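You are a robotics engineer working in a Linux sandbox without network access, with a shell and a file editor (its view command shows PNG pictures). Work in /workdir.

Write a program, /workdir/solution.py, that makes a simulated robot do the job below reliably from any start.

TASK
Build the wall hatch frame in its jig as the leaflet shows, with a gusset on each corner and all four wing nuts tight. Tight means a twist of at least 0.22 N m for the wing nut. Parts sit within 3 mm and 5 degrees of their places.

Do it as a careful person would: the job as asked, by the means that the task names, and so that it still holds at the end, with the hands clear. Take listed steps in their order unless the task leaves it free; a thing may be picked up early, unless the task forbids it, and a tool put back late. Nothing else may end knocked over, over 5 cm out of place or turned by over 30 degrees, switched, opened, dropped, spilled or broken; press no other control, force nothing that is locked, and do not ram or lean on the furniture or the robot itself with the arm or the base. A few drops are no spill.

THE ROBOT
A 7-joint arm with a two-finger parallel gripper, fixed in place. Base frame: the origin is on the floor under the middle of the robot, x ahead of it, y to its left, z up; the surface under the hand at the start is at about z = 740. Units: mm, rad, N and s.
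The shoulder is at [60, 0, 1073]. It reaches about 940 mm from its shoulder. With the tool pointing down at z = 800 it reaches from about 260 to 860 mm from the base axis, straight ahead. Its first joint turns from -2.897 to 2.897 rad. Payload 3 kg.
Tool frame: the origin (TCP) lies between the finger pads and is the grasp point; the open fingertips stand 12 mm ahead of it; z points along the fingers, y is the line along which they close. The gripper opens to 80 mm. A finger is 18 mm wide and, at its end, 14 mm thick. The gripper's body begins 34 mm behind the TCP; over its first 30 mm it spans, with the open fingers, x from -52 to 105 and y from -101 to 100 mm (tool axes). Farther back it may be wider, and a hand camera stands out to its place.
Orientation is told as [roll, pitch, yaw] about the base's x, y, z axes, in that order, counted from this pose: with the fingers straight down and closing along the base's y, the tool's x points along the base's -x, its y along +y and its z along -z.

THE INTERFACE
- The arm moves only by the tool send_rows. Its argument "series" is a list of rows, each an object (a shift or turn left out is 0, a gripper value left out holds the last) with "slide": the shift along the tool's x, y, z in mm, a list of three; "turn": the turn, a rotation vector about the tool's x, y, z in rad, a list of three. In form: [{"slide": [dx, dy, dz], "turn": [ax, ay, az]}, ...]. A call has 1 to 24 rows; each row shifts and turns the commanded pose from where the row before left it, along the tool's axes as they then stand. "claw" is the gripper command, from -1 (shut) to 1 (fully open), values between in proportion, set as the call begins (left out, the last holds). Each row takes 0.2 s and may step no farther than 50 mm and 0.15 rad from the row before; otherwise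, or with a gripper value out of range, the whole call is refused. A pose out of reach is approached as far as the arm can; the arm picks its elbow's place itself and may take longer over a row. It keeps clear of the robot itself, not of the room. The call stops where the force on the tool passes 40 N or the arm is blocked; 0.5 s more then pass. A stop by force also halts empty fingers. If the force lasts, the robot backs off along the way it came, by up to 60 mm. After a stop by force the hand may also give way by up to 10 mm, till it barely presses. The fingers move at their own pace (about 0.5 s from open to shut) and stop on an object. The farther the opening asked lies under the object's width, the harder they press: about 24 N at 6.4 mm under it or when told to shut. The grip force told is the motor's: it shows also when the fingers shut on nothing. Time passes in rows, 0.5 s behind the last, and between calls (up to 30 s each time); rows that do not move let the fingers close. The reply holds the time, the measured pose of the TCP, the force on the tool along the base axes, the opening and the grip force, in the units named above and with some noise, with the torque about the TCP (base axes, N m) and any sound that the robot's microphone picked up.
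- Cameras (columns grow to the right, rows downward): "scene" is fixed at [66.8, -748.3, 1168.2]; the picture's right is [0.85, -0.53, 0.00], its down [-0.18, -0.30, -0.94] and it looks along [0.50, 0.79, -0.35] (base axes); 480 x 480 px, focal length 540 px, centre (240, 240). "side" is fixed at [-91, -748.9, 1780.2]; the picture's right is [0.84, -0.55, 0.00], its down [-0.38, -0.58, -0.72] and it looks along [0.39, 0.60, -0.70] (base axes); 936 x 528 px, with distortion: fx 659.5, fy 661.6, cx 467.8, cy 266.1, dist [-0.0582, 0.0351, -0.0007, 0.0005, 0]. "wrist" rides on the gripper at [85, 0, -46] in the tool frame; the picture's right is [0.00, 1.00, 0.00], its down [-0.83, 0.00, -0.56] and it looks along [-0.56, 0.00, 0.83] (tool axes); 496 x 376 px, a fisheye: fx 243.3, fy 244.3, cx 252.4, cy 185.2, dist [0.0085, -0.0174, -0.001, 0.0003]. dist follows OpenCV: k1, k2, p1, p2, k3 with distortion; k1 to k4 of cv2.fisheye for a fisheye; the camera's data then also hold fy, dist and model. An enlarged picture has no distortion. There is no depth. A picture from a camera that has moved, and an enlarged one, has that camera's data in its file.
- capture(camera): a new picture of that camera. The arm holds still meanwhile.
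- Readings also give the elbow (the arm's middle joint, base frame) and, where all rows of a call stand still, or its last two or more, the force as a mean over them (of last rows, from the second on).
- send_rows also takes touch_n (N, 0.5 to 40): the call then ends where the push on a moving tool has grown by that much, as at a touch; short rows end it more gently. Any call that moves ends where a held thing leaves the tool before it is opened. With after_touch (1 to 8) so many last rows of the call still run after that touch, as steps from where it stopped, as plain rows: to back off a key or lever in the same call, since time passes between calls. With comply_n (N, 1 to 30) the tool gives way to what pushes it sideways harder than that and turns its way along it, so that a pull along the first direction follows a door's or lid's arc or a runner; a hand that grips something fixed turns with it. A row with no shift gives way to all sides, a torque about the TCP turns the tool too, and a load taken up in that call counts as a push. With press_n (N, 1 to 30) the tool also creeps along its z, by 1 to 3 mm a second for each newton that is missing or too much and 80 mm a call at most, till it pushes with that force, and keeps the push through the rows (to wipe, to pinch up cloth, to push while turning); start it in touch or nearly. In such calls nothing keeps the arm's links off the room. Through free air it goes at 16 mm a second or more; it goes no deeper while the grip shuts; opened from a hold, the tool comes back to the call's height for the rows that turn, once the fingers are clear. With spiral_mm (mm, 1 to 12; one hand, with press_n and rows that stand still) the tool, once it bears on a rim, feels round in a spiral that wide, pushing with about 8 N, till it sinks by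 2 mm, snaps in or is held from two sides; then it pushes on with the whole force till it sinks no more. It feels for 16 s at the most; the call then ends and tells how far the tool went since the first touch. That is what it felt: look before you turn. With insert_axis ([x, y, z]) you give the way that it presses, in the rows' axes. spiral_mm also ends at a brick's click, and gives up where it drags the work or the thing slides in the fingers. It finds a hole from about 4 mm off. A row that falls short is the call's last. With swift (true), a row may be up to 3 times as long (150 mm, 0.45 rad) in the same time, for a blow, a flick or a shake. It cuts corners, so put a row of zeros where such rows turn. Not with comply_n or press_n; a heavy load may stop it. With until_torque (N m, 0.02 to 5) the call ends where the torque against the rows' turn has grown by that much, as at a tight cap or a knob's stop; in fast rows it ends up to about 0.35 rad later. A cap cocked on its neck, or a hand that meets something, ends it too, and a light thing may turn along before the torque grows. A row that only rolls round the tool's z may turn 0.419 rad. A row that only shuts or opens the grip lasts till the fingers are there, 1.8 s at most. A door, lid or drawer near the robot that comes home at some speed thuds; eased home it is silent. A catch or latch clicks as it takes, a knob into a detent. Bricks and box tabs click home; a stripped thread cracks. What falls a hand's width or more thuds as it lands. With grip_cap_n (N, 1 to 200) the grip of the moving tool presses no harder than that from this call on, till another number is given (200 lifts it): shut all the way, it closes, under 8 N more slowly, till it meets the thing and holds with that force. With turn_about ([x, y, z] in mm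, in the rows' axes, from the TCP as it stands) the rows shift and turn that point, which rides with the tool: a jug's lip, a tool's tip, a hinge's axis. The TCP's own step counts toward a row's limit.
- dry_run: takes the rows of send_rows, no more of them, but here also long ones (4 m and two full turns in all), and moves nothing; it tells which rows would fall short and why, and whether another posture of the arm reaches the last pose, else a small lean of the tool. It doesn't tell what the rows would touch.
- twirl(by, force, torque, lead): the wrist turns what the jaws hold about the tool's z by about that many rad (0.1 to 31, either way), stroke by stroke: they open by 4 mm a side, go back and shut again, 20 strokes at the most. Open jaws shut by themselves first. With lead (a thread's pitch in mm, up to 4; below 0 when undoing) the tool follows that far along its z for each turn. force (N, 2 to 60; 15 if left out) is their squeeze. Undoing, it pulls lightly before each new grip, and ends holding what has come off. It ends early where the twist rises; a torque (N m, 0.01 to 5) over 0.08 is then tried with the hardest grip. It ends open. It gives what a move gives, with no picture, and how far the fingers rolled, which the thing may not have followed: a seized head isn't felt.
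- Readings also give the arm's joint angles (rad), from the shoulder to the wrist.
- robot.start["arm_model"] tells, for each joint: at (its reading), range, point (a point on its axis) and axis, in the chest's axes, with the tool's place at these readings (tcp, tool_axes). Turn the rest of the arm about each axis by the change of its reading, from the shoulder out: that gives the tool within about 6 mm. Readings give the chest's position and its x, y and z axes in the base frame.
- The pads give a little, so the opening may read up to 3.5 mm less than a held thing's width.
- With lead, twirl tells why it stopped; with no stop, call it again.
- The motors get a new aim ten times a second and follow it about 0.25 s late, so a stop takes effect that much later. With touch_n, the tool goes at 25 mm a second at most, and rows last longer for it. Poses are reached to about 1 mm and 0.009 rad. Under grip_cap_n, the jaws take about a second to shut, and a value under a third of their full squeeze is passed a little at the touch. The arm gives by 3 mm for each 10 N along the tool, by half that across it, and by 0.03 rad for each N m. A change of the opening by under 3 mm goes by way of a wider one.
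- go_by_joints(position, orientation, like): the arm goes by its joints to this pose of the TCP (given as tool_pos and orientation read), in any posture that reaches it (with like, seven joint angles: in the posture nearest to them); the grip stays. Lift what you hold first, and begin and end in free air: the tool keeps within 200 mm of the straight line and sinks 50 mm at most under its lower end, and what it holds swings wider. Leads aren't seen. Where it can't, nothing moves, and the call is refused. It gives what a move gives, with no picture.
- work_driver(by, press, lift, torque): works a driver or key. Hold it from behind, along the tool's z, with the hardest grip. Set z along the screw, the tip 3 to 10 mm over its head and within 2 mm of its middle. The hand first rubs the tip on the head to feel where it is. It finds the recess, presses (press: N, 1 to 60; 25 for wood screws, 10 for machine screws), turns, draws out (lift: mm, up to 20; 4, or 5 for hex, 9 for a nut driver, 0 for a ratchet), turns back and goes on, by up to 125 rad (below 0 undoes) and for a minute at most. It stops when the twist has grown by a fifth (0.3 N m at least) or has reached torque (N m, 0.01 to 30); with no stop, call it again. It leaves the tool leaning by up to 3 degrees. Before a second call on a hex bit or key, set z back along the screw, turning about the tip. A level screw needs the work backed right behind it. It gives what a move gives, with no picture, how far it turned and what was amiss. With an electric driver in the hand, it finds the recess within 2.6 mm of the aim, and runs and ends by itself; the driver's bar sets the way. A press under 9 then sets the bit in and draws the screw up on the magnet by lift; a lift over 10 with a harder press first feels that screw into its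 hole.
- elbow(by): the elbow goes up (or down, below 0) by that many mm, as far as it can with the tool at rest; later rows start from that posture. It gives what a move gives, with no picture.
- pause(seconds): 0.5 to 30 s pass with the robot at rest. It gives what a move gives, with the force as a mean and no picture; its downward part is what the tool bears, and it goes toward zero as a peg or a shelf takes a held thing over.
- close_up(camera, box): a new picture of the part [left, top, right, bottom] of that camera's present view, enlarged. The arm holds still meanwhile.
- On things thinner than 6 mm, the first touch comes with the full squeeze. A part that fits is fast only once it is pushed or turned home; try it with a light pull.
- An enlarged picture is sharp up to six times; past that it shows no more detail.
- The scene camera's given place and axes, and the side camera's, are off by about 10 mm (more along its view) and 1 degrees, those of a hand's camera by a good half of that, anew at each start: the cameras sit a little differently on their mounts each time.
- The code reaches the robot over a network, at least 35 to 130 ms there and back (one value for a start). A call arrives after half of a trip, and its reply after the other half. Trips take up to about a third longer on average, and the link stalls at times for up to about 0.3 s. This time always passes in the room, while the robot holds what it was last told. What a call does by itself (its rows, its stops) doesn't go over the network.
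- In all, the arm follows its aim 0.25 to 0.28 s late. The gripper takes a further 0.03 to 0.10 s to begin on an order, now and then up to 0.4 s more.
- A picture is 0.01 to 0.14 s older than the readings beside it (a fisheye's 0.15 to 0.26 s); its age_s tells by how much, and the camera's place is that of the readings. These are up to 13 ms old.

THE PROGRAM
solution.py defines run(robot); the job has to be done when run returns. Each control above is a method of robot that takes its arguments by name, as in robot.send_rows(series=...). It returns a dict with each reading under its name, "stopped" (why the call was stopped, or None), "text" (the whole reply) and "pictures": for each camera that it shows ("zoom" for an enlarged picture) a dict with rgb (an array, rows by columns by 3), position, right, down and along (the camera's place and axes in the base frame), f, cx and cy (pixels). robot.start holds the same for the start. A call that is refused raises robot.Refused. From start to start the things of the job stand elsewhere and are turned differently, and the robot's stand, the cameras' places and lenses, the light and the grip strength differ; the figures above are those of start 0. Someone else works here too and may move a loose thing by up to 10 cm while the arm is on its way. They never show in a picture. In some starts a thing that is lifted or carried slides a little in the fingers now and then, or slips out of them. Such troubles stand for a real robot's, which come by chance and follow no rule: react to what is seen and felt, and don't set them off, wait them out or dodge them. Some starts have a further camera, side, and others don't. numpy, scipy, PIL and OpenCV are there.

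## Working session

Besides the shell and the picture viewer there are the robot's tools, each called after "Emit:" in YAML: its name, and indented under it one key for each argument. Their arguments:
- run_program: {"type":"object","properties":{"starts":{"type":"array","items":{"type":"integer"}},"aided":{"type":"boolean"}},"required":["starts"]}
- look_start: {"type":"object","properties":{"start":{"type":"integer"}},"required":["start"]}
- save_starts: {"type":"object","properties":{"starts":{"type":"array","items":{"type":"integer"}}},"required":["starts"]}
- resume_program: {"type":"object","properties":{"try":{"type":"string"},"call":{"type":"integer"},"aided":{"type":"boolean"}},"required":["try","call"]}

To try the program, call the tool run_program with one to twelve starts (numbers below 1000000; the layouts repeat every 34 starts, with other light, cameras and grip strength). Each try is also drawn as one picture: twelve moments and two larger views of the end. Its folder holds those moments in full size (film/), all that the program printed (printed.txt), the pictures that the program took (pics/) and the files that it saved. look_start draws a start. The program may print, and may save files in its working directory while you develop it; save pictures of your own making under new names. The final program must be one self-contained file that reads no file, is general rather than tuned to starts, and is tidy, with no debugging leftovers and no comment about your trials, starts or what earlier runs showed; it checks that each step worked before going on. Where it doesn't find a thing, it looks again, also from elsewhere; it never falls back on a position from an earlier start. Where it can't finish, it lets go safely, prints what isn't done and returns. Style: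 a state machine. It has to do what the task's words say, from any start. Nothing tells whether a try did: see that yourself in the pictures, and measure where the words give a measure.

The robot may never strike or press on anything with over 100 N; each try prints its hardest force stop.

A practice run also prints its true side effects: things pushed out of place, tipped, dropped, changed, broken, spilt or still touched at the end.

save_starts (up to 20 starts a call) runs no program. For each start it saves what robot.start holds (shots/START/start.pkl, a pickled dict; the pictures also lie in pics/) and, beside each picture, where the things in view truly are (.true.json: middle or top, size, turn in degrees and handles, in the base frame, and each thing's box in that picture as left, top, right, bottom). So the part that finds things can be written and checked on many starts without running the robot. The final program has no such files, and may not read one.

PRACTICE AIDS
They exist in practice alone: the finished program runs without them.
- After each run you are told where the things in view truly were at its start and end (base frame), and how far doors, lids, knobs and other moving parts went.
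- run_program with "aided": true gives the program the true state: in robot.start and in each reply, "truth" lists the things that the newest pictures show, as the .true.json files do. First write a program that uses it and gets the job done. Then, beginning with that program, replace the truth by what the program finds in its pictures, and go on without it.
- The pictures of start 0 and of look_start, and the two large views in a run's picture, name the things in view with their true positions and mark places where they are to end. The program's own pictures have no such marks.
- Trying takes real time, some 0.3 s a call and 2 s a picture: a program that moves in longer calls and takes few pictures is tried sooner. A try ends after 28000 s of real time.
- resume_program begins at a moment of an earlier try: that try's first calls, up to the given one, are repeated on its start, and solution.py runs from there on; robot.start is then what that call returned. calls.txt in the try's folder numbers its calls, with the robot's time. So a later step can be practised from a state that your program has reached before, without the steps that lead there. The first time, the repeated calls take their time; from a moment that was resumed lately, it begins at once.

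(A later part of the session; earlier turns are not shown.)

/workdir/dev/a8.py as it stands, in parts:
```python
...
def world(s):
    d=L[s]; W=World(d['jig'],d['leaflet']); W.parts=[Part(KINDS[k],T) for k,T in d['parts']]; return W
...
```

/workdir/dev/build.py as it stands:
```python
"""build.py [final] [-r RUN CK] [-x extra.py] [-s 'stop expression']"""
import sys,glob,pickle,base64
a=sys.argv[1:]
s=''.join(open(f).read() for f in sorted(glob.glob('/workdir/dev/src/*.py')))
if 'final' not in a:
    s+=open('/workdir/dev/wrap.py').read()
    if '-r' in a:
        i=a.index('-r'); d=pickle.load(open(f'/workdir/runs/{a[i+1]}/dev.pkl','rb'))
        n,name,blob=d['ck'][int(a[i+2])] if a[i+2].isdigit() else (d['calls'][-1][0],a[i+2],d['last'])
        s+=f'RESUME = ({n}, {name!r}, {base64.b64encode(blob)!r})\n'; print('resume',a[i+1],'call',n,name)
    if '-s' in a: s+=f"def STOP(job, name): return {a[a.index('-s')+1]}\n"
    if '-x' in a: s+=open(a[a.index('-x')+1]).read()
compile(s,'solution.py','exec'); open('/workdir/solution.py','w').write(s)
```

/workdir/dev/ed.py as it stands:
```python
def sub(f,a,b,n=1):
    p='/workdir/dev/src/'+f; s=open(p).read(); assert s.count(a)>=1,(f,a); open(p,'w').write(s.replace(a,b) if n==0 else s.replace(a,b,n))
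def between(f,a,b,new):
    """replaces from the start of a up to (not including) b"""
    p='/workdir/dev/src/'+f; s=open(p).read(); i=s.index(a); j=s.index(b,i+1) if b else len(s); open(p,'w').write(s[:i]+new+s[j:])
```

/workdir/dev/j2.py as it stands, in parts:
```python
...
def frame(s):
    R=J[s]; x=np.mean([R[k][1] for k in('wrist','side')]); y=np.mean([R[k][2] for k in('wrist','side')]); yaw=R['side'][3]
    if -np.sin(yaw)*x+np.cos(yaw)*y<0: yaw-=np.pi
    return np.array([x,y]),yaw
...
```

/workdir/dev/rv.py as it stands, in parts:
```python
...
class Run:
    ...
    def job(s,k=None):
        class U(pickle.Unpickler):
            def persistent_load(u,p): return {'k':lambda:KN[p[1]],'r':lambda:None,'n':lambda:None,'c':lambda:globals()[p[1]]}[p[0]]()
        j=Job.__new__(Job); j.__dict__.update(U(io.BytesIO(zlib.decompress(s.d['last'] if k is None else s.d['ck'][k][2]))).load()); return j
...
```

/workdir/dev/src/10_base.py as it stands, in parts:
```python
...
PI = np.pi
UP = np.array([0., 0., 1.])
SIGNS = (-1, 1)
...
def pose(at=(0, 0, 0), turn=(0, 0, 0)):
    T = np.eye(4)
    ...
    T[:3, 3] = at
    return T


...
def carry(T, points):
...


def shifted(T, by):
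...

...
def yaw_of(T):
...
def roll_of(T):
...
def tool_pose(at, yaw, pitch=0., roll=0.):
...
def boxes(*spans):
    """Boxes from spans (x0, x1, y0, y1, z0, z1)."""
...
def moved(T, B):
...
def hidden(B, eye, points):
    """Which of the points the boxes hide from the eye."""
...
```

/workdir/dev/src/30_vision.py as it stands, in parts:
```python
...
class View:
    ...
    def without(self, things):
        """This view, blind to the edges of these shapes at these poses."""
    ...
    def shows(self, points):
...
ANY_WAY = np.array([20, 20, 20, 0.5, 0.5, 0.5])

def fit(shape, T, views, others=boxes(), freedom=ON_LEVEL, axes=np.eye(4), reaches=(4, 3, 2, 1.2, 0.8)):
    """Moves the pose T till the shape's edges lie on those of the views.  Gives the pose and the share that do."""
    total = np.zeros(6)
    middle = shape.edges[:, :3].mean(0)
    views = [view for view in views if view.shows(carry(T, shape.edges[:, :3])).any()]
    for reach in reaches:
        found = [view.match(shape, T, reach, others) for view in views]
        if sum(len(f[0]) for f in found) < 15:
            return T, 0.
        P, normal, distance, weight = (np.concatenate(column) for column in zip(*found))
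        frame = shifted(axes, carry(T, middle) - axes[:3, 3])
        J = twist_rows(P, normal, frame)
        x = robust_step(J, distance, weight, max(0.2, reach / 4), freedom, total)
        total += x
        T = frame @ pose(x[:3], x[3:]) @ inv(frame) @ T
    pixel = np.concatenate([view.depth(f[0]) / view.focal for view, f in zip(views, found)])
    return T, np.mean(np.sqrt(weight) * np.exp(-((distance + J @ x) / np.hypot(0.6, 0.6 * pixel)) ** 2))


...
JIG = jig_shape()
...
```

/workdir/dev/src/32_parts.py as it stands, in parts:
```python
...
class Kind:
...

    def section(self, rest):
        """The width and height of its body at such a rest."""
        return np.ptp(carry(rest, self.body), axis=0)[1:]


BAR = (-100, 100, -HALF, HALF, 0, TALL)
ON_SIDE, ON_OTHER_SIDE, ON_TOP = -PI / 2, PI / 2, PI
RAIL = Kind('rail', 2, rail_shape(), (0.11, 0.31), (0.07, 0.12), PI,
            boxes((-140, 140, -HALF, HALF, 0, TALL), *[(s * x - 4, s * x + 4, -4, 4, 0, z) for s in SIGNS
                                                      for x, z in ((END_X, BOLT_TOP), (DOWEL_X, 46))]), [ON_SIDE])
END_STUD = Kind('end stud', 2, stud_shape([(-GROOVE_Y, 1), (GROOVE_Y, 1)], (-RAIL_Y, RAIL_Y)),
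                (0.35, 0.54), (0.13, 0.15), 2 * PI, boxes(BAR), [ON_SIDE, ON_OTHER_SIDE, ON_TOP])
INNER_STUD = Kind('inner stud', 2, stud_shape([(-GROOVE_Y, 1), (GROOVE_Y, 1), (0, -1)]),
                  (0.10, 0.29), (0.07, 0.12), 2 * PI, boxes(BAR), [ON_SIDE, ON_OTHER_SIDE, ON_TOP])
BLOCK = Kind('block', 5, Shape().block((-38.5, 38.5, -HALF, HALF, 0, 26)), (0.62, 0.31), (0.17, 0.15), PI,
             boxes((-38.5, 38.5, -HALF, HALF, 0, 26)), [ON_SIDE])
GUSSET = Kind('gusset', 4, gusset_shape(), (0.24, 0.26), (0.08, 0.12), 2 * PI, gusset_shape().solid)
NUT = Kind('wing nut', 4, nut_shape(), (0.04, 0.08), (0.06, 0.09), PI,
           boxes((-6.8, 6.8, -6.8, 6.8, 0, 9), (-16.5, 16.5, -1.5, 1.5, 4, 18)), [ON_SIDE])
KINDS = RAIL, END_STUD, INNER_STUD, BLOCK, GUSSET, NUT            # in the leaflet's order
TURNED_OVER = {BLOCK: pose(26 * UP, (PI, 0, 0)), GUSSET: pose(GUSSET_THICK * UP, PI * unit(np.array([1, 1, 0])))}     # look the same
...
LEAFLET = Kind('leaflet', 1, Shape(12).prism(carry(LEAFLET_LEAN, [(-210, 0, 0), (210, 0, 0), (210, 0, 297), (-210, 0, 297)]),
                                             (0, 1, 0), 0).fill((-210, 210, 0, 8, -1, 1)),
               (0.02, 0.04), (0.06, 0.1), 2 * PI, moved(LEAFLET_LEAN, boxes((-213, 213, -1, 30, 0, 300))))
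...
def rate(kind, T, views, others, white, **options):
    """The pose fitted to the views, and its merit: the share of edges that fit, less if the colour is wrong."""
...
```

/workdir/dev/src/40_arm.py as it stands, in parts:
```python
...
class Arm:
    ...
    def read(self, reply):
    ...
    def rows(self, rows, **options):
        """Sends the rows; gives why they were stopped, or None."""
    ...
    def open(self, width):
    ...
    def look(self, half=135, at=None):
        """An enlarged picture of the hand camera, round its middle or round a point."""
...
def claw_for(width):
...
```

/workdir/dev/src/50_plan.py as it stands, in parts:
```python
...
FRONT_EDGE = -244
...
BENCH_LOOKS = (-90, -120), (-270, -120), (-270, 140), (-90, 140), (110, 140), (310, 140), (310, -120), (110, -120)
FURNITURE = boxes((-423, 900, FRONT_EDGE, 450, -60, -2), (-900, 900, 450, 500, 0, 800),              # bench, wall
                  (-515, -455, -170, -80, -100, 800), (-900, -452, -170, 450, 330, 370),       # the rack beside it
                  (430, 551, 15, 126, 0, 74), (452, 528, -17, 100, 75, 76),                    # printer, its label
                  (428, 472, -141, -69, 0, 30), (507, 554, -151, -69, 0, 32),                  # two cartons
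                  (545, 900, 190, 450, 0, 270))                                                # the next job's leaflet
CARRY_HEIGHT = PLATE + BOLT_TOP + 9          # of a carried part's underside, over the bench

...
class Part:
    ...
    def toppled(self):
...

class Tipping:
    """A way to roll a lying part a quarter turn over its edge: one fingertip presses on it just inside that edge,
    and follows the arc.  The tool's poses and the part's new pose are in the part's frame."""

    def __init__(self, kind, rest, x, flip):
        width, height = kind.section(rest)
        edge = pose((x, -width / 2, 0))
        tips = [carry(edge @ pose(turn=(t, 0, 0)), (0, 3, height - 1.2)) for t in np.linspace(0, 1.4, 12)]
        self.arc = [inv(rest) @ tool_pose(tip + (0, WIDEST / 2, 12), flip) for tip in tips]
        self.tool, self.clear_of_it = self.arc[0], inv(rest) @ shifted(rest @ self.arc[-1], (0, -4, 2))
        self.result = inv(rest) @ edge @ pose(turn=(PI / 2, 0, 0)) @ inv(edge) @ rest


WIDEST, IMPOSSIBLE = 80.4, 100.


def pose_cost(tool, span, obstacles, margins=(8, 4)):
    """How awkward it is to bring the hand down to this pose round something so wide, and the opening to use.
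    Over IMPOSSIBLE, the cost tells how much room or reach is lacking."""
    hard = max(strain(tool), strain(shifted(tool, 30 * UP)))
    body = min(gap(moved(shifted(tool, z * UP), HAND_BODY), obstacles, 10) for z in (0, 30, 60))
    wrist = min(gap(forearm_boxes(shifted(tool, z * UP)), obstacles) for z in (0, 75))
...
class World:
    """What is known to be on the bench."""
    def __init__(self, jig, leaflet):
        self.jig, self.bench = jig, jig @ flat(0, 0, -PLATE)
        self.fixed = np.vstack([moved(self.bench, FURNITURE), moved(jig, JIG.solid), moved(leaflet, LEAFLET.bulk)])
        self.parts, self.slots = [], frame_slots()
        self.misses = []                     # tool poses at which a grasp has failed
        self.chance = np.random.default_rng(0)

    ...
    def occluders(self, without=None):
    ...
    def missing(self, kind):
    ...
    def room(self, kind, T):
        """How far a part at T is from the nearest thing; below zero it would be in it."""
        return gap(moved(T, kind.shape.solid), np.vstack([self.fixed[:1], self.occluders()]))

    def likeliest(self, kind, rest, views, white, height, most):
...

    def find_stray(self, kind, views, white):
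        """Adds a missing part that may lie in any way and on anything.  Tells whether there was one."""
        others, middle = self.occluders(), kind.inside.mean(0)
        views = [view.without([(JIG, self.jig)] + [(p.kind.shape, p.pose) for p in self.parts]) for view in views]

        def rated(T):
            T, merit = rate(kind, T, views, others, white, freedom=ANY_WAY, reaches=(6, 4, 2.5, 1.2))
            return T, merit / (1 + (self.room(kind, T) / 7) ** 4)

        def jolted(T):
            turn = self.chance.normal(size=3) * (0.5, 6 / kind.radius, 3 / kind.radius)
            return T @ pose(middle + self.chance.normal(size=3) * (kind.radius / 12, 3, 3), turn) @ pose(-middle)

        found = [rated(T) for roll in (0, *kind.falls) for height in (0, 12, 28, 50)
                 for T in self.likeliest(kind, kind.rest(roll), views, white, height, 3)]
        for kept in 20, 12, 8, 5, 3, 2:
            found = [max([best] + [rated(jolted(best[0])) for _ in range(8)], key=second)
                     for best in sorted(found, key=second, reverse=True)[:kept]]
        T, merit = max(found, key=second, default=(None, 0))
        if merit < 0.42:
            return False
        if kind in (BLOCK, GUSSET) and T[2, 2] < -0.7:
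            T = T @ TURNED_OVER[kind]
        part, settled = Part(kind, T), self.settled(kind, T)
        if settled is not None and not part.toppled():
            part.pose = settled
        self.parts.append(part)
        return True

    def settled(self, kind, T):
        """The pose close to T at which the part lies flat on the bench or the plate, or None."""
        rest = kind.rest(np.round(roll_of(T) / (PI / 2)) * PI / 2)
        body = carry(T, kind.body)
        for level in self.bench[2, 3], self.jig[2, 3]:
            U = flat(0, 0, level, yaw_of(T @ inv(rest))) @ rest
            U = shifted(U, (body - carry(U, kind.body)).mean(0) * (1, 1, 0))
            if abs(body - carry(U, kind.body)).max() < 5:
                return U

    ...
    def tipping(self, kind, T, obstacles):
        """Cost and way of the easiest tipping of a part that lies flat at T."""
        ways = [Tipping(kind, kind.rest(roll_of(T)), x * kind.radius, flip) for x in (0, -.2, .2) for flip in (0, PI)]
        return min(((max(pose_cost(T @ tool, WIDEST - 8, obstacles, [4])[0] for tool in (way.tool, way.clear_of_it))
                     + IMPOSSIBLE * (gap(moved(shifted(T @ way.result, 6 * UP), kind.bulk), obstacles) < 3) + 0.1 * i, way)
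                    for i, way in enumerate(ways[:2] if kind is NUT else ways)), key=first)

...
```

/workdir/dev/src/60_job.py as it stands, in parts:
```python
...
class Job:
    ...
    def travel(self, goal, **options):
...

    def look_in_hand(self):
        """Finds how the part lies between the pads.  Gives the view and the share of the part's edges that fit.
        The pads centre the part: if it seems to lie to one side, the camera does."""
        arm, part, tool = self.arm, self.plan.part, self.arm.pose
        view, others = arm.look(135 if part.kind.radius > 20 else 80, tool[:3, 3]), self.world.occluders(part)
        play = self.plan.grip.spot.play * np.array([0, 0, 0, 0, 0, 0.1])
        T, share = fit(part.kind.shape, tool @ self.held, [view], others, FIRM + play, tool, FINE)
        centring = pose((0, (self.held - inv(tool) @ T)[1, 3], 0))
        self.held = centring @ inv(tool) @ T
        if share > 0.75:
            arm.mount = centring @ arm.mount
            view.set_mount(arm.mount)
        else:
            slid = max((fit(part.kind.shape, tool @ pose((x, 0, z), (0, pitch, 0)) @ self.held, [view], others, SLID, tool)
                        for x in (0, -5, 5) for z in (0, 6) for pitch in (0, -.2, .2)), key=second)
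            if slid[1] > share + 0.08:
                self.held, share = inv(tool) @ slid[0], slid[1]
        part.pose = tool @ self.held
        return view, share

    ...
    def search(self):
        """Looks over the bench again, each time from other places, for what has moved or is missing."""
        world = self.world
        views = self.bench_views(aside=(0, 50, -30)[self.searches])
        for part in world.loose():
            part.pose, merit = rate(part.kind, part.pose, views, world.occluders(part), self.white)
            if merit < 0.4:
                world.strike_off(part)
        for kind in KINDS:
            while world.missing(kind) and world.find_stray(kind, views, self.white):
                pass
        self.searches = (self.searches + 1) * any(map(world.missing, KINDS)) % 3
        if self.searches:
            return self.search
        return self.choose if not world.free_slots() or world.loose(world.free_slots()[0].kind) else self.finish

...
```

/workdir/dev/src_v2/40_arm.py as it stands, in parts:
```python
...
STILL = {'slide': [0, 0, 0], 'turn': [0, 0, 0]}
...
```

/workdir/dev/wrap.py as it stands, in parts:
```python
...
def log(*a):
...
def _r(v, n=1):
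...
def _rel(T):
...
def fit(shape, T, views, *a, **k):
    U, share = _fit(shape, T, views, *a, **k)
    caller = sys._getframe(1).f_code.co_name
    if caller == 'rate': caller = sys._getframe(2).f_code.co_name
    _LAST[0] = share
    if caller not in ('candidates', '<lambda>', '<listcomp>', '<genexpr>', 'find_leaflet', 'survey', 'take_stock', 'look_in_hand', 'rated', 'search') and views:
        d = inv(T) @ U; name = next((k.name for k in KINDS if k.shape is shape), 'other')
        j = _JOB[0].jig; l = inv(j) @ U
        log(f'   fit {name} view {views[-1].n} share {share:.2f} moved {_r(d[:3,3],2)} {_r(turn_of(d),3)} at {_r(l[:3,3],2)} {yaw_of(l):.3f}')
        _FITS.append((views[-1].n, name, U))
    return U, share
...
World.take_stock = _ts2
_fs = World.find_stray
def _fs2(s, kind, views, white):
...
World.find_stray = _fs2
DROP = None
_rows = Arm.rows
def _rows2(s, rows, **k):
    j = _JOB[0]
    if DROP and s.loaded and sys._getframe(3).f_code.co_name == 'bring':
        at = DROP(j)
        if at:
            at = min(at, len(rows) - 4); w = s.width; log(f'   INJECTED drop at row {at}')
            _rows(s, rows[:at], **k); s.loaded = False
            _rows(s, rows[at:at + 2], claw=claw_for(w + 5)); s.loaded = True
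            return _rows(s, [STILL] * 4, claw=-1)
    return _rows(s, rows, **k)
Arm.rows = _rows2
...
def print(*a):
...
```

```bash
cd /workdir/dev; export OMP_NUM_THREADS=1 OPENBLAS_NUM_THREADS=1; python3 - <<'E'
from ed import *
sub('30_vision.py','''reaches=(4, 3, 2, 1.2, 0.8)):
    """Moves the pose T till the shape's edges lie on those of the views.  Gives the pose and the share that do."""''','''reaches=(4, 3, 2, 1.2, 0.8), strict=False):
    """Moves the pose T till the shape's edges lie on those of the views.  Gives the pose and the share that do;
    if strict, the edges of the worst direction count as much as all together."""''')
sub('30_vision.py','''    return T, np.mean(np.sqrt(weight) * np.exp(-((distance + J @ x) / np.hypot(0.6, 0.6 * pixel)) ** 2))
''','''    fits = np.sqrt(weight) * np.exp(-((distance + J @ x) / np.hypot(0.6, 0.6 * pixel)) ** 2)
    if not strict:
        return T, fits.mean()
    facing = np.cos(np.arctan2(normal[:, 1], normal[:, 0]) - np.arange(8)[:, None] * PI / 8) ** 6
    return T, np.sqrt(fits.mean() * np.min(facing @ fits / (facing.sum(1) + 1)))
''')
sub('32_parts.py','''(-16.5, 16.5, -1.5, 1.5, 4, 18)), [ON_SIDE])''','''(-16.5, 16.5, -1.5, 1.5, 4, 18)), [ON_SIDE, ON_WINGS])''')
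sub('32_parts.py','''ON_SIDE, ON_OTHER_SIDE, ON_TOP = -PI / 2, PI / 2, PI''','''ON_SIDE, ON_OTHER_SIDE, ON_TOP, ON_WINGS = -PI / 2, PI / 2, PI, -2.1''')
sub('32_parts.py','''    def section(self, rest):''','''    def nearest_rest(self, T):
        rolls = [s * roll for roll in (0, *self.falls) for s in SIGNS]
        return self.rest(min(rolls, key=lambda roll: abs(roll - roll_of(T))))

    def section(self, rest):''')
sub('50_plan.py','''        rest = kind.rest(np.round(roll_of(T) / (PI / 2)) * PI / 2)
        body = carry(T, kind.body)
''','''        rest, body = kind.nearest_rest(T), carry(T, kind.body)
''')
between('50_plan.py','    def find_stray(self','    def settled','''    def breed(self, kind, poses, views, white, rounds):
        """Fits poses of a loose part to what is new in the views, and jolts the best of them, fewer each round."""
        others, middle = np.vstack([self.occluders(), self.fixed[4:]]), kind.inside.mean(0)
        views = [view.without([(JIG, self.jig)] + [(p.kind.shape, p.pose) for p in self.parts]) for view in views]

        def rated(T):
            T, merit = rate(kind, T, views, others, white, freedom=ANY_WAY, reaches=(6, 4, 2.5, 1.2), strict=True)
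            return T, merit / (1 + (self.room(kind, T) / 7) ** 4)

        def jolted(T):
            turn = self.chance.normal(size=3) * (0.5, 6 / kind.radius, 3 / kind.radius)
            return T @ pose(middle + self.chance.normal(size=3) * (kind.radius / 12, 3, 3), turn) @ pose(-middle)

        found = list(map(rated, poses))
        for kept in rounds:
            found = [max([best] + [rated(jolted(best[0])) for _ in range(8)], key=second)
                     for best in sorted(found, key=second, reverse=True)[:kept]]
        return sorted(found, key=second, reverse=True)

    def guesses(self, kind, views, white):
        """Where a missing part may be, lying in any way and on anything: up to three places."""
        poses = [T for roll in (0, *kind.falls) for height in (0, 12, 28, 50)
                 for T in self.likeliest(kind, kind.rest(roll), views, white, height, 3)]
        found, places = self.breed(kind, poses, views, white, (20, 14, 10, 8)), []
        for T, merit in found:
            if merit > 0.6 * found[0][1] > 0.1 and all(norm((T - U)[:3, 3]) > 60 for U in places):
                places.append(T)
        return places[:3]

    def confirm(self, kind, guess, views, white):
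        """The pose and merit of a part near the guess in enlarged views; it may be turned any way round its middle."""
        middle = pose(kind.inside.mean(0))
        turns = [pose(turn=UP * yaw) @ pose(turn=(roll, 0, 0)) for roll in np.arange(4) * PI / 2
                 for yaw in np.arange(0, 2 * PI, PI if kind.radius > 35 else PI / 4)]
        return self.breed(kind, [guess @ middle @ turn @ inv(middle) for turn in turns], views, white, (6, 4, 3, 2, 2))[0]

    def add_stray(self, kind, T):
        if kind in TURNED_OVER and T[2, 2] < -0.7:
            T = T @ TURNED_OVER[kind]
        part, settled = Part(kind, T), self.settled(kind, T)
        if settled is not None and not part.toppled():
            part.pose = settled
        self.parts.append(part)

''')
sub('50_plan.py','''np.vstack([self.fixed[:1], self.occluders()]))''','''np.vstack([self.fixed, self.occluders()]))''')
sub('60_job.py','''            while world.missing(kind) and world.find_stray(kind, views, self.white):
                pass
''','''            while world.missing(kind) and self.find_stray(kind, views):
                pass
''')
sub('60_job.py','''    def look_in_hand(self):''','''    def closer_views(self, views, kind, T):
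        """Enlarged pictures of a place, from where the three nearest of these views were taken."""
        middle, closer = carry(T, kind.inside.mean(0)), []
        for view in sorted((view for view in views if view.shows(middle)), key=lambda view: norm(view.eye - middle))[:3]:
            self.travel(view.tool)
            closer.append(self.arm.look(int(min(135, 35 + 0.7 * kind.radius)), middle))
        return closer

    def find_stray(self, kind, views):
        """Tells whether a missing part of that kind has been found."""
        found = [self.world.confirm(kind, T, self.closer_views(views, kind, T), self.white)
                 for T in self.world.guesses(kind, views, self.white)]
        T, merit = max(found, key=second, default=(None, 0))
        if merit > 0.4:
            self.world.add_stray(kind, T)
        return merit > 0.4

    def look_in_hand(self):''')
between('50_plan.py','class Tipping:','WIDEST, IMPOSSIBLE','''class Tipping:
    """A way to roll a lying part over onto its next side: one fingertip presses on it just inside its upper edge,
    and follows the arc.  The tool's poses and the part's new pose are in the part's frame."""

    def __init__(self, kind, roll, x, flip):
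        rest, side = kind.rest(roll), kind.rest(np.round(roll / (PI / 2)) * PI / 2)
        (width, height), past = kind.section(side), roll_of(rest @ inv(side))

        def rolled(angle):
            edge = pose((0, -np.copysign(width / 2, angle), 0))
            return edge @ pose(turn=(angle, 0, 0)) @ inv(edge) @ side

        to_part, self.arc = inv(rolled(past)), []
        for angle in np.linspace(past, 1.4, 12):
            corner, inside = carry(rolled(angle) @ inv(side), [(x, y - width / 2, height - 1.2) for y in (0, 3)])
            self.arc.append(to_part @ tool_pose((x, inside[1] + WIDEST / 2, max(corner[2], inside[2]) + 12), flip))
        self.tool, self.clear_of_it = self.arc[0], to_part @ shifted(inv(to_part) @ self.arc[-1], (0, -4, 2))
        self.result = to_part @ rolled(PI / 2)


''')
sub('50_plan.py','Tipping(kind, kind.rest(roll_of(T)), x','Tipping(kind, roll_of(T), x')
s=open('wrap.py').read()
i=s.index('_fs = World.find_stray'); j=s.index('DROP = None')
s=s[:i]+'''_cf = World.confirm
def _cf2(s, kind, guess, views, white):
    T, m = _cf(s, kind, guess, views, white); L = inv(s.jig) @ T; _FITS.extend((v.n, kind.name, T) for v in views)
    log(f'   stray {kind.name} {_r(carry(L, kind.body.mean(0)),0)} y{yaw_of(L):.2f} p{-np.arcsin(L[2,0]):.2f} r{roll_of(L):.2f} m{m:.2f} {"flat" if s.settled(kind, T) is not None else "odd"} v{views[0].n if views else None}')
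    return T, m
World.confirm = _cf2
'''+s[j:]
s=s.replace("'rated', 'search')","'rated', 'search', 'breed')")
open('wrap.py','w').write(s)
E
cat > d6.py <<'E'
from rv import *
cases=[('025_start5',197),('025_start1',6),('025_start7',118),('025_start8',147),('025_start9',7),('023_start6',0)]
for name,ck in [cases[int(a)] for a in sys.argv[1:]]:
    R=Run(name); j=R.job(ck); W=j.world; B=inv(W.bench); n0=R.d['ck'][ck][0]; n1=R.d['ck'][ck+1][0]
    views=[R.view(n) for n in R.views if n0<n<=n1]
    kind=next(k for k in KINDS if W.missing(k)); t=time.time()
    g=W.guesses(kind,views,j.white); print(name,kind.name,len(g),round(time.time()-t))
    for T in g:
        t=time.time(); mid=carry(T,kind.inside.mean(0))
        T,m=W.confirm(kind,T,sorted((v for v in views if v.shows(mid)),key=lambda v:norm(v.eye-mid))[:3],j.white); L=B@T
        print('  ',round(m,2),carry(L,kind.body.mean(0)).round(1),'yaw %.2f pitch %.2f roll %.2f'%(yaw_of(L),-np.arcsin(L[2,0]),roll_of(L)),W.settled(kind,T) is not None,round(time.time()-t))
E
(python3 d6.py 0 2 4 > o1.txt 2>&1 & python3 d6.py 1 3 5 > o2.txt 2>&1; wait); cat o1.txt o2.txt
python3 - <<'E'
from rv import *
for kind,roll in ((NUT,-2.1),(NUT,PI/2),(END_STUD,PI),(RAIL,-PI/2)):
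    w=Tipping(kind,roll,0,0); r=kind.rest(roll)
    print(kind.name,roll,[(r@T)[1:3,3].round(1).tolist() for T in w.arc[::2]+[w.clear_of_it]],'result roll',round(roll_of(r@w.result),2),carry(r@w.result,kind.body).min(0).round(1))
E
```

```text
025_start5 wing nut 3 35
   0.76 [505.6  -7.9  68.5] yaw -2.96 pitch -0.29 roll 0.97 False 1
   0.51 [189.3  82.4   6.6] yaw -2.93 pitch -0.26 roll 1.69 True 4
   0.42 [-29.9 206.6  39.3] yaw -0.29 pitch 0.33 roll 3.09 False 4
025_start7 gusset 1 12
   0.75 [-317.6 -124.5    4.1] yaw 2.30 pitch -0.01 roll 0.00 True 3
025_start9 rail 2 60
   0.66 [-211.    25.8   19.7] yaw 1.57 pitch 0.00 roll -0.00 True 7
   0.49 [-211.5  -61.1   19.8] yaw -1.57 pitch -0.00 roll -0.00 True 6
025_start1 wing nut 2 31
   0.68 [  73.9 -151.9    2.1] yaw 2.77 pitch 0.04 roll 0.03 True 4
   0.52 [ 502.9 -105.4   23.3] yaw -1.92 pitch 0.03 roll 0.11 False 1
025_start8 gusset 1 14
   0.75 [ -27.7 -196.9    6.4] yaw -1.81 pitch 0.00 roll -0.00 True 3
023_start6 inner stud 1 67
   0.66 [264.3 -46.8  17.5] yaw -1.63 pitch 0.01 roll -0.85 False 5
wing nut -2.1 [[41.7, 27.2], [36.9, 25.8], [32.5, 24.7], [28.1, 24.2], [24.1, 22.3], [21.0, 19.0], [15.9, 19.1]] result roll 0.0 [ -6.8 -22.1  -0. ]
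wing nut 1.5707963267948966 [[38.7, 24.4], [35.5, 24.8], [32.3, 24.3], [29.3, 23.0], [26.7, 21.1], [24.7, 18.5], [20.0, 19.1]] result roll -0.0 [ -6.8 -18.1   0. ]
end stud 3.141592653589793 [[33.7, 48.8], [24.3, 48.4], [15.4, 45.6], [7.4, 40.7], [1.0, 33.9], [-3.6, 25.7], [-9.1, 23.2]] result roll 1.57 [-100.   -47.5    0. ]
rail -1.5707963267948966 [[24.2, 29.8], [19.6, 30.0], [15.1, 29.0], [11.1, 26.9], [7.6, 23.9], [5.1, 20.1], [0.2, 20.0]] result roll 0.0 [-140.  -38.    0.]
```

```bash
cd /workdir/dev; export OMP_NUM_THREADS=1 OPENBLAS_NUM_THREADS=1; python3 - <<'E'
from ed import *
sub('30_vision.py','np.sqrt(fits.mean() * np.min(facing @ fits / (facing.sum(1) + 1)))','np.sqrt(fits.sum() / (len(fits) + 30) * np.min(facing @ fits / (facing.sum(1) + 5)))')
sub('30_vision.py','if strict, the edges of the worst direction count as much as all together."""','if strict, the edges of the worst direction count as much as all together, and few edges count little."""')
sub('50_plan.py','''        others, middle = np.vstack([self.occluders(), self.fixed[4:]]), kind.inside.mean(0)''','''        others, middle = np.vstack([self.occluders(), self.clutter]), kind.inside.mean(0)''')
sub('50_plan.py','''            return T, merit / (1 + (self.room(kind, T) / 7) ** 4)''','''            on_clutter = hidden(self.clutter, carry(T, middle) - 999 * UP, carry(T, middle + 0 * UP[None]))[0]
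            return T, merit / (1 + (self.room(kind, T) / 7) ** 4) * (not on_clutter)''')
sub('50_plan.py','''            on_clutter = hidden(self.clutter, carry(T, middle) - 999 * UP, carry(T, middle + 0 * UP[None]))[0]
''','''            on_clutter = hidden(self.clutter, carry(T, middle) - 999 * UP, carry(T, [middle]))[0]
''')
between('50_plan.py','FURNITURE = boxes(','CARRY_HEIGHT =','''FURNITURE = boxes((-423, 900, FRONT_EDGE, 450, -60, -2), (-900, 900, 450, 500, 0, 800),              # bench, wall
                  (-515, -455, -170, -80, -100, 800), (-900, -452, -170, 450, 330, 370))       # the rack beside it
CLUTTER = boxes((430, 551, 15, 126, 0, 74), (452, 528, -17, 100, 75, 76),                      # printer, its label
                (428, 472, -141, -69, 0, 30), (507, 554, -151, -69, 0, 32),                    # two cartons
                (545, 900, 190, 450, 0, 270))                                                  # the next job's leaflet
''')
sub('50_plan.py','''        self.fixed = np.vstack([moved(self.bench, FURNITURE), moved(jig, JIG.solid), moved(leaflet, LEAFLET.bulk)])''','''        self.clutter = np.vstack([moved(self.bench, CLUTTER), moved(leaflet, LEAFLET.bulk)])
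        self.fixed = np.vstack([moved(self.bench, FURNITURE), moved(jig, JIG.solid), self.clutter])''')
sub('50_plan.py','''np.vstack([self.fixed, self.occluders()]))''','''np.vstack([self.fixed[:1], self.occluders()]))''')
E
sed -i 's/W=j.world; B=inv(W.bench); n0/W=j.world; W.clutter=np.vstack([W.fixed[4:9],W.fixed[-1:]]); B=inv(W.bench); n0/' d6.py
(python3 d6.py 0 2 > o1.txt 2>&1 & python3 d6.py 1 3 > o2.txt 2>&1; wait); cat o1.txt o2.txt
```

```text
025_start5 wing nut 1 34
   0.47 [189.6  81.9   6.2] yaw 0.28 pitch 0.34 roll -1.52 True 3
025_start7 gusset 1 11
   0.68 [-317.6 -124.5    4.1] yaw 2.30 pitch -0.01 roll 0.00 True 3
025_start1 wing nut 1 31
   0.61 [  73.8 -151.8    2.1] yaw -0.37 pitch 0.00 roll -0.02 True 3
025_start8 gusset 1 12
   0.7 [ -27.7 -196.9    6.4] yaw -1.81 pitch 0.00 roll -0.00 True 3
```

```bash
cd /workdir/dev; python3 - <<'E'
s=open('wrap.py').read()
i=s.index("            at = min(at, len(rows) - 4)"); j=s.index("    return _rows(s, rows, **k)")
s=s[:i]+'''            at, tilt = at; at = max(1, min(at, len(rows) - 4)); w = s.width
            _rows(s, rows[:at], **k)
            if norm(tilt): _rows(s, [{'turn': [float(t) / 4 for t in tilt]}] * 4)
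            log(f'   INJECTED {j.plan.part.kind.name} {_rel(s.pose)}'); s.loaded = False
            _rows(s, [STILL] * 3, claw=claw_for(w + 12)); s.loaded = True
            return _rows(s, [STILL] * 4, claw=-1)
'''+s[j:]
open('wrap.py','w').write(s)
E
cat > x3.py <<'E'
_RNG = []; _DROPS = []
def DROP(job):
    if not _RNG: _RNG.append(np.random.default_rng(int(abs(job.jig[0, 3]) * 1000)))
    g, part = _RNG[0], job.plan.part
    chance = {RAIL: .3, END_STUD: .3, INNER_STUD: .3, BLOCK: .2, GUSSET: .25, NUT: .5}[part.kind]
    if part.toppled() or _DROPS.count(part.kind) >= 1 + (part.kind is NUT) or g.random() > chance or job.arm.pose[2, 3] > 790: return None
    _DROPS.append(part.kind)
    return int(g.integers(4, 7)), g.uniform(-.4, .4, 3) * (1, .6, 0)
E
python3 build.py -x x3.py; python3 chk.py
```

```text
undefined set()
attrs set()
unused {'_PIC', 'persistent_load', 'persistent_id'}
```

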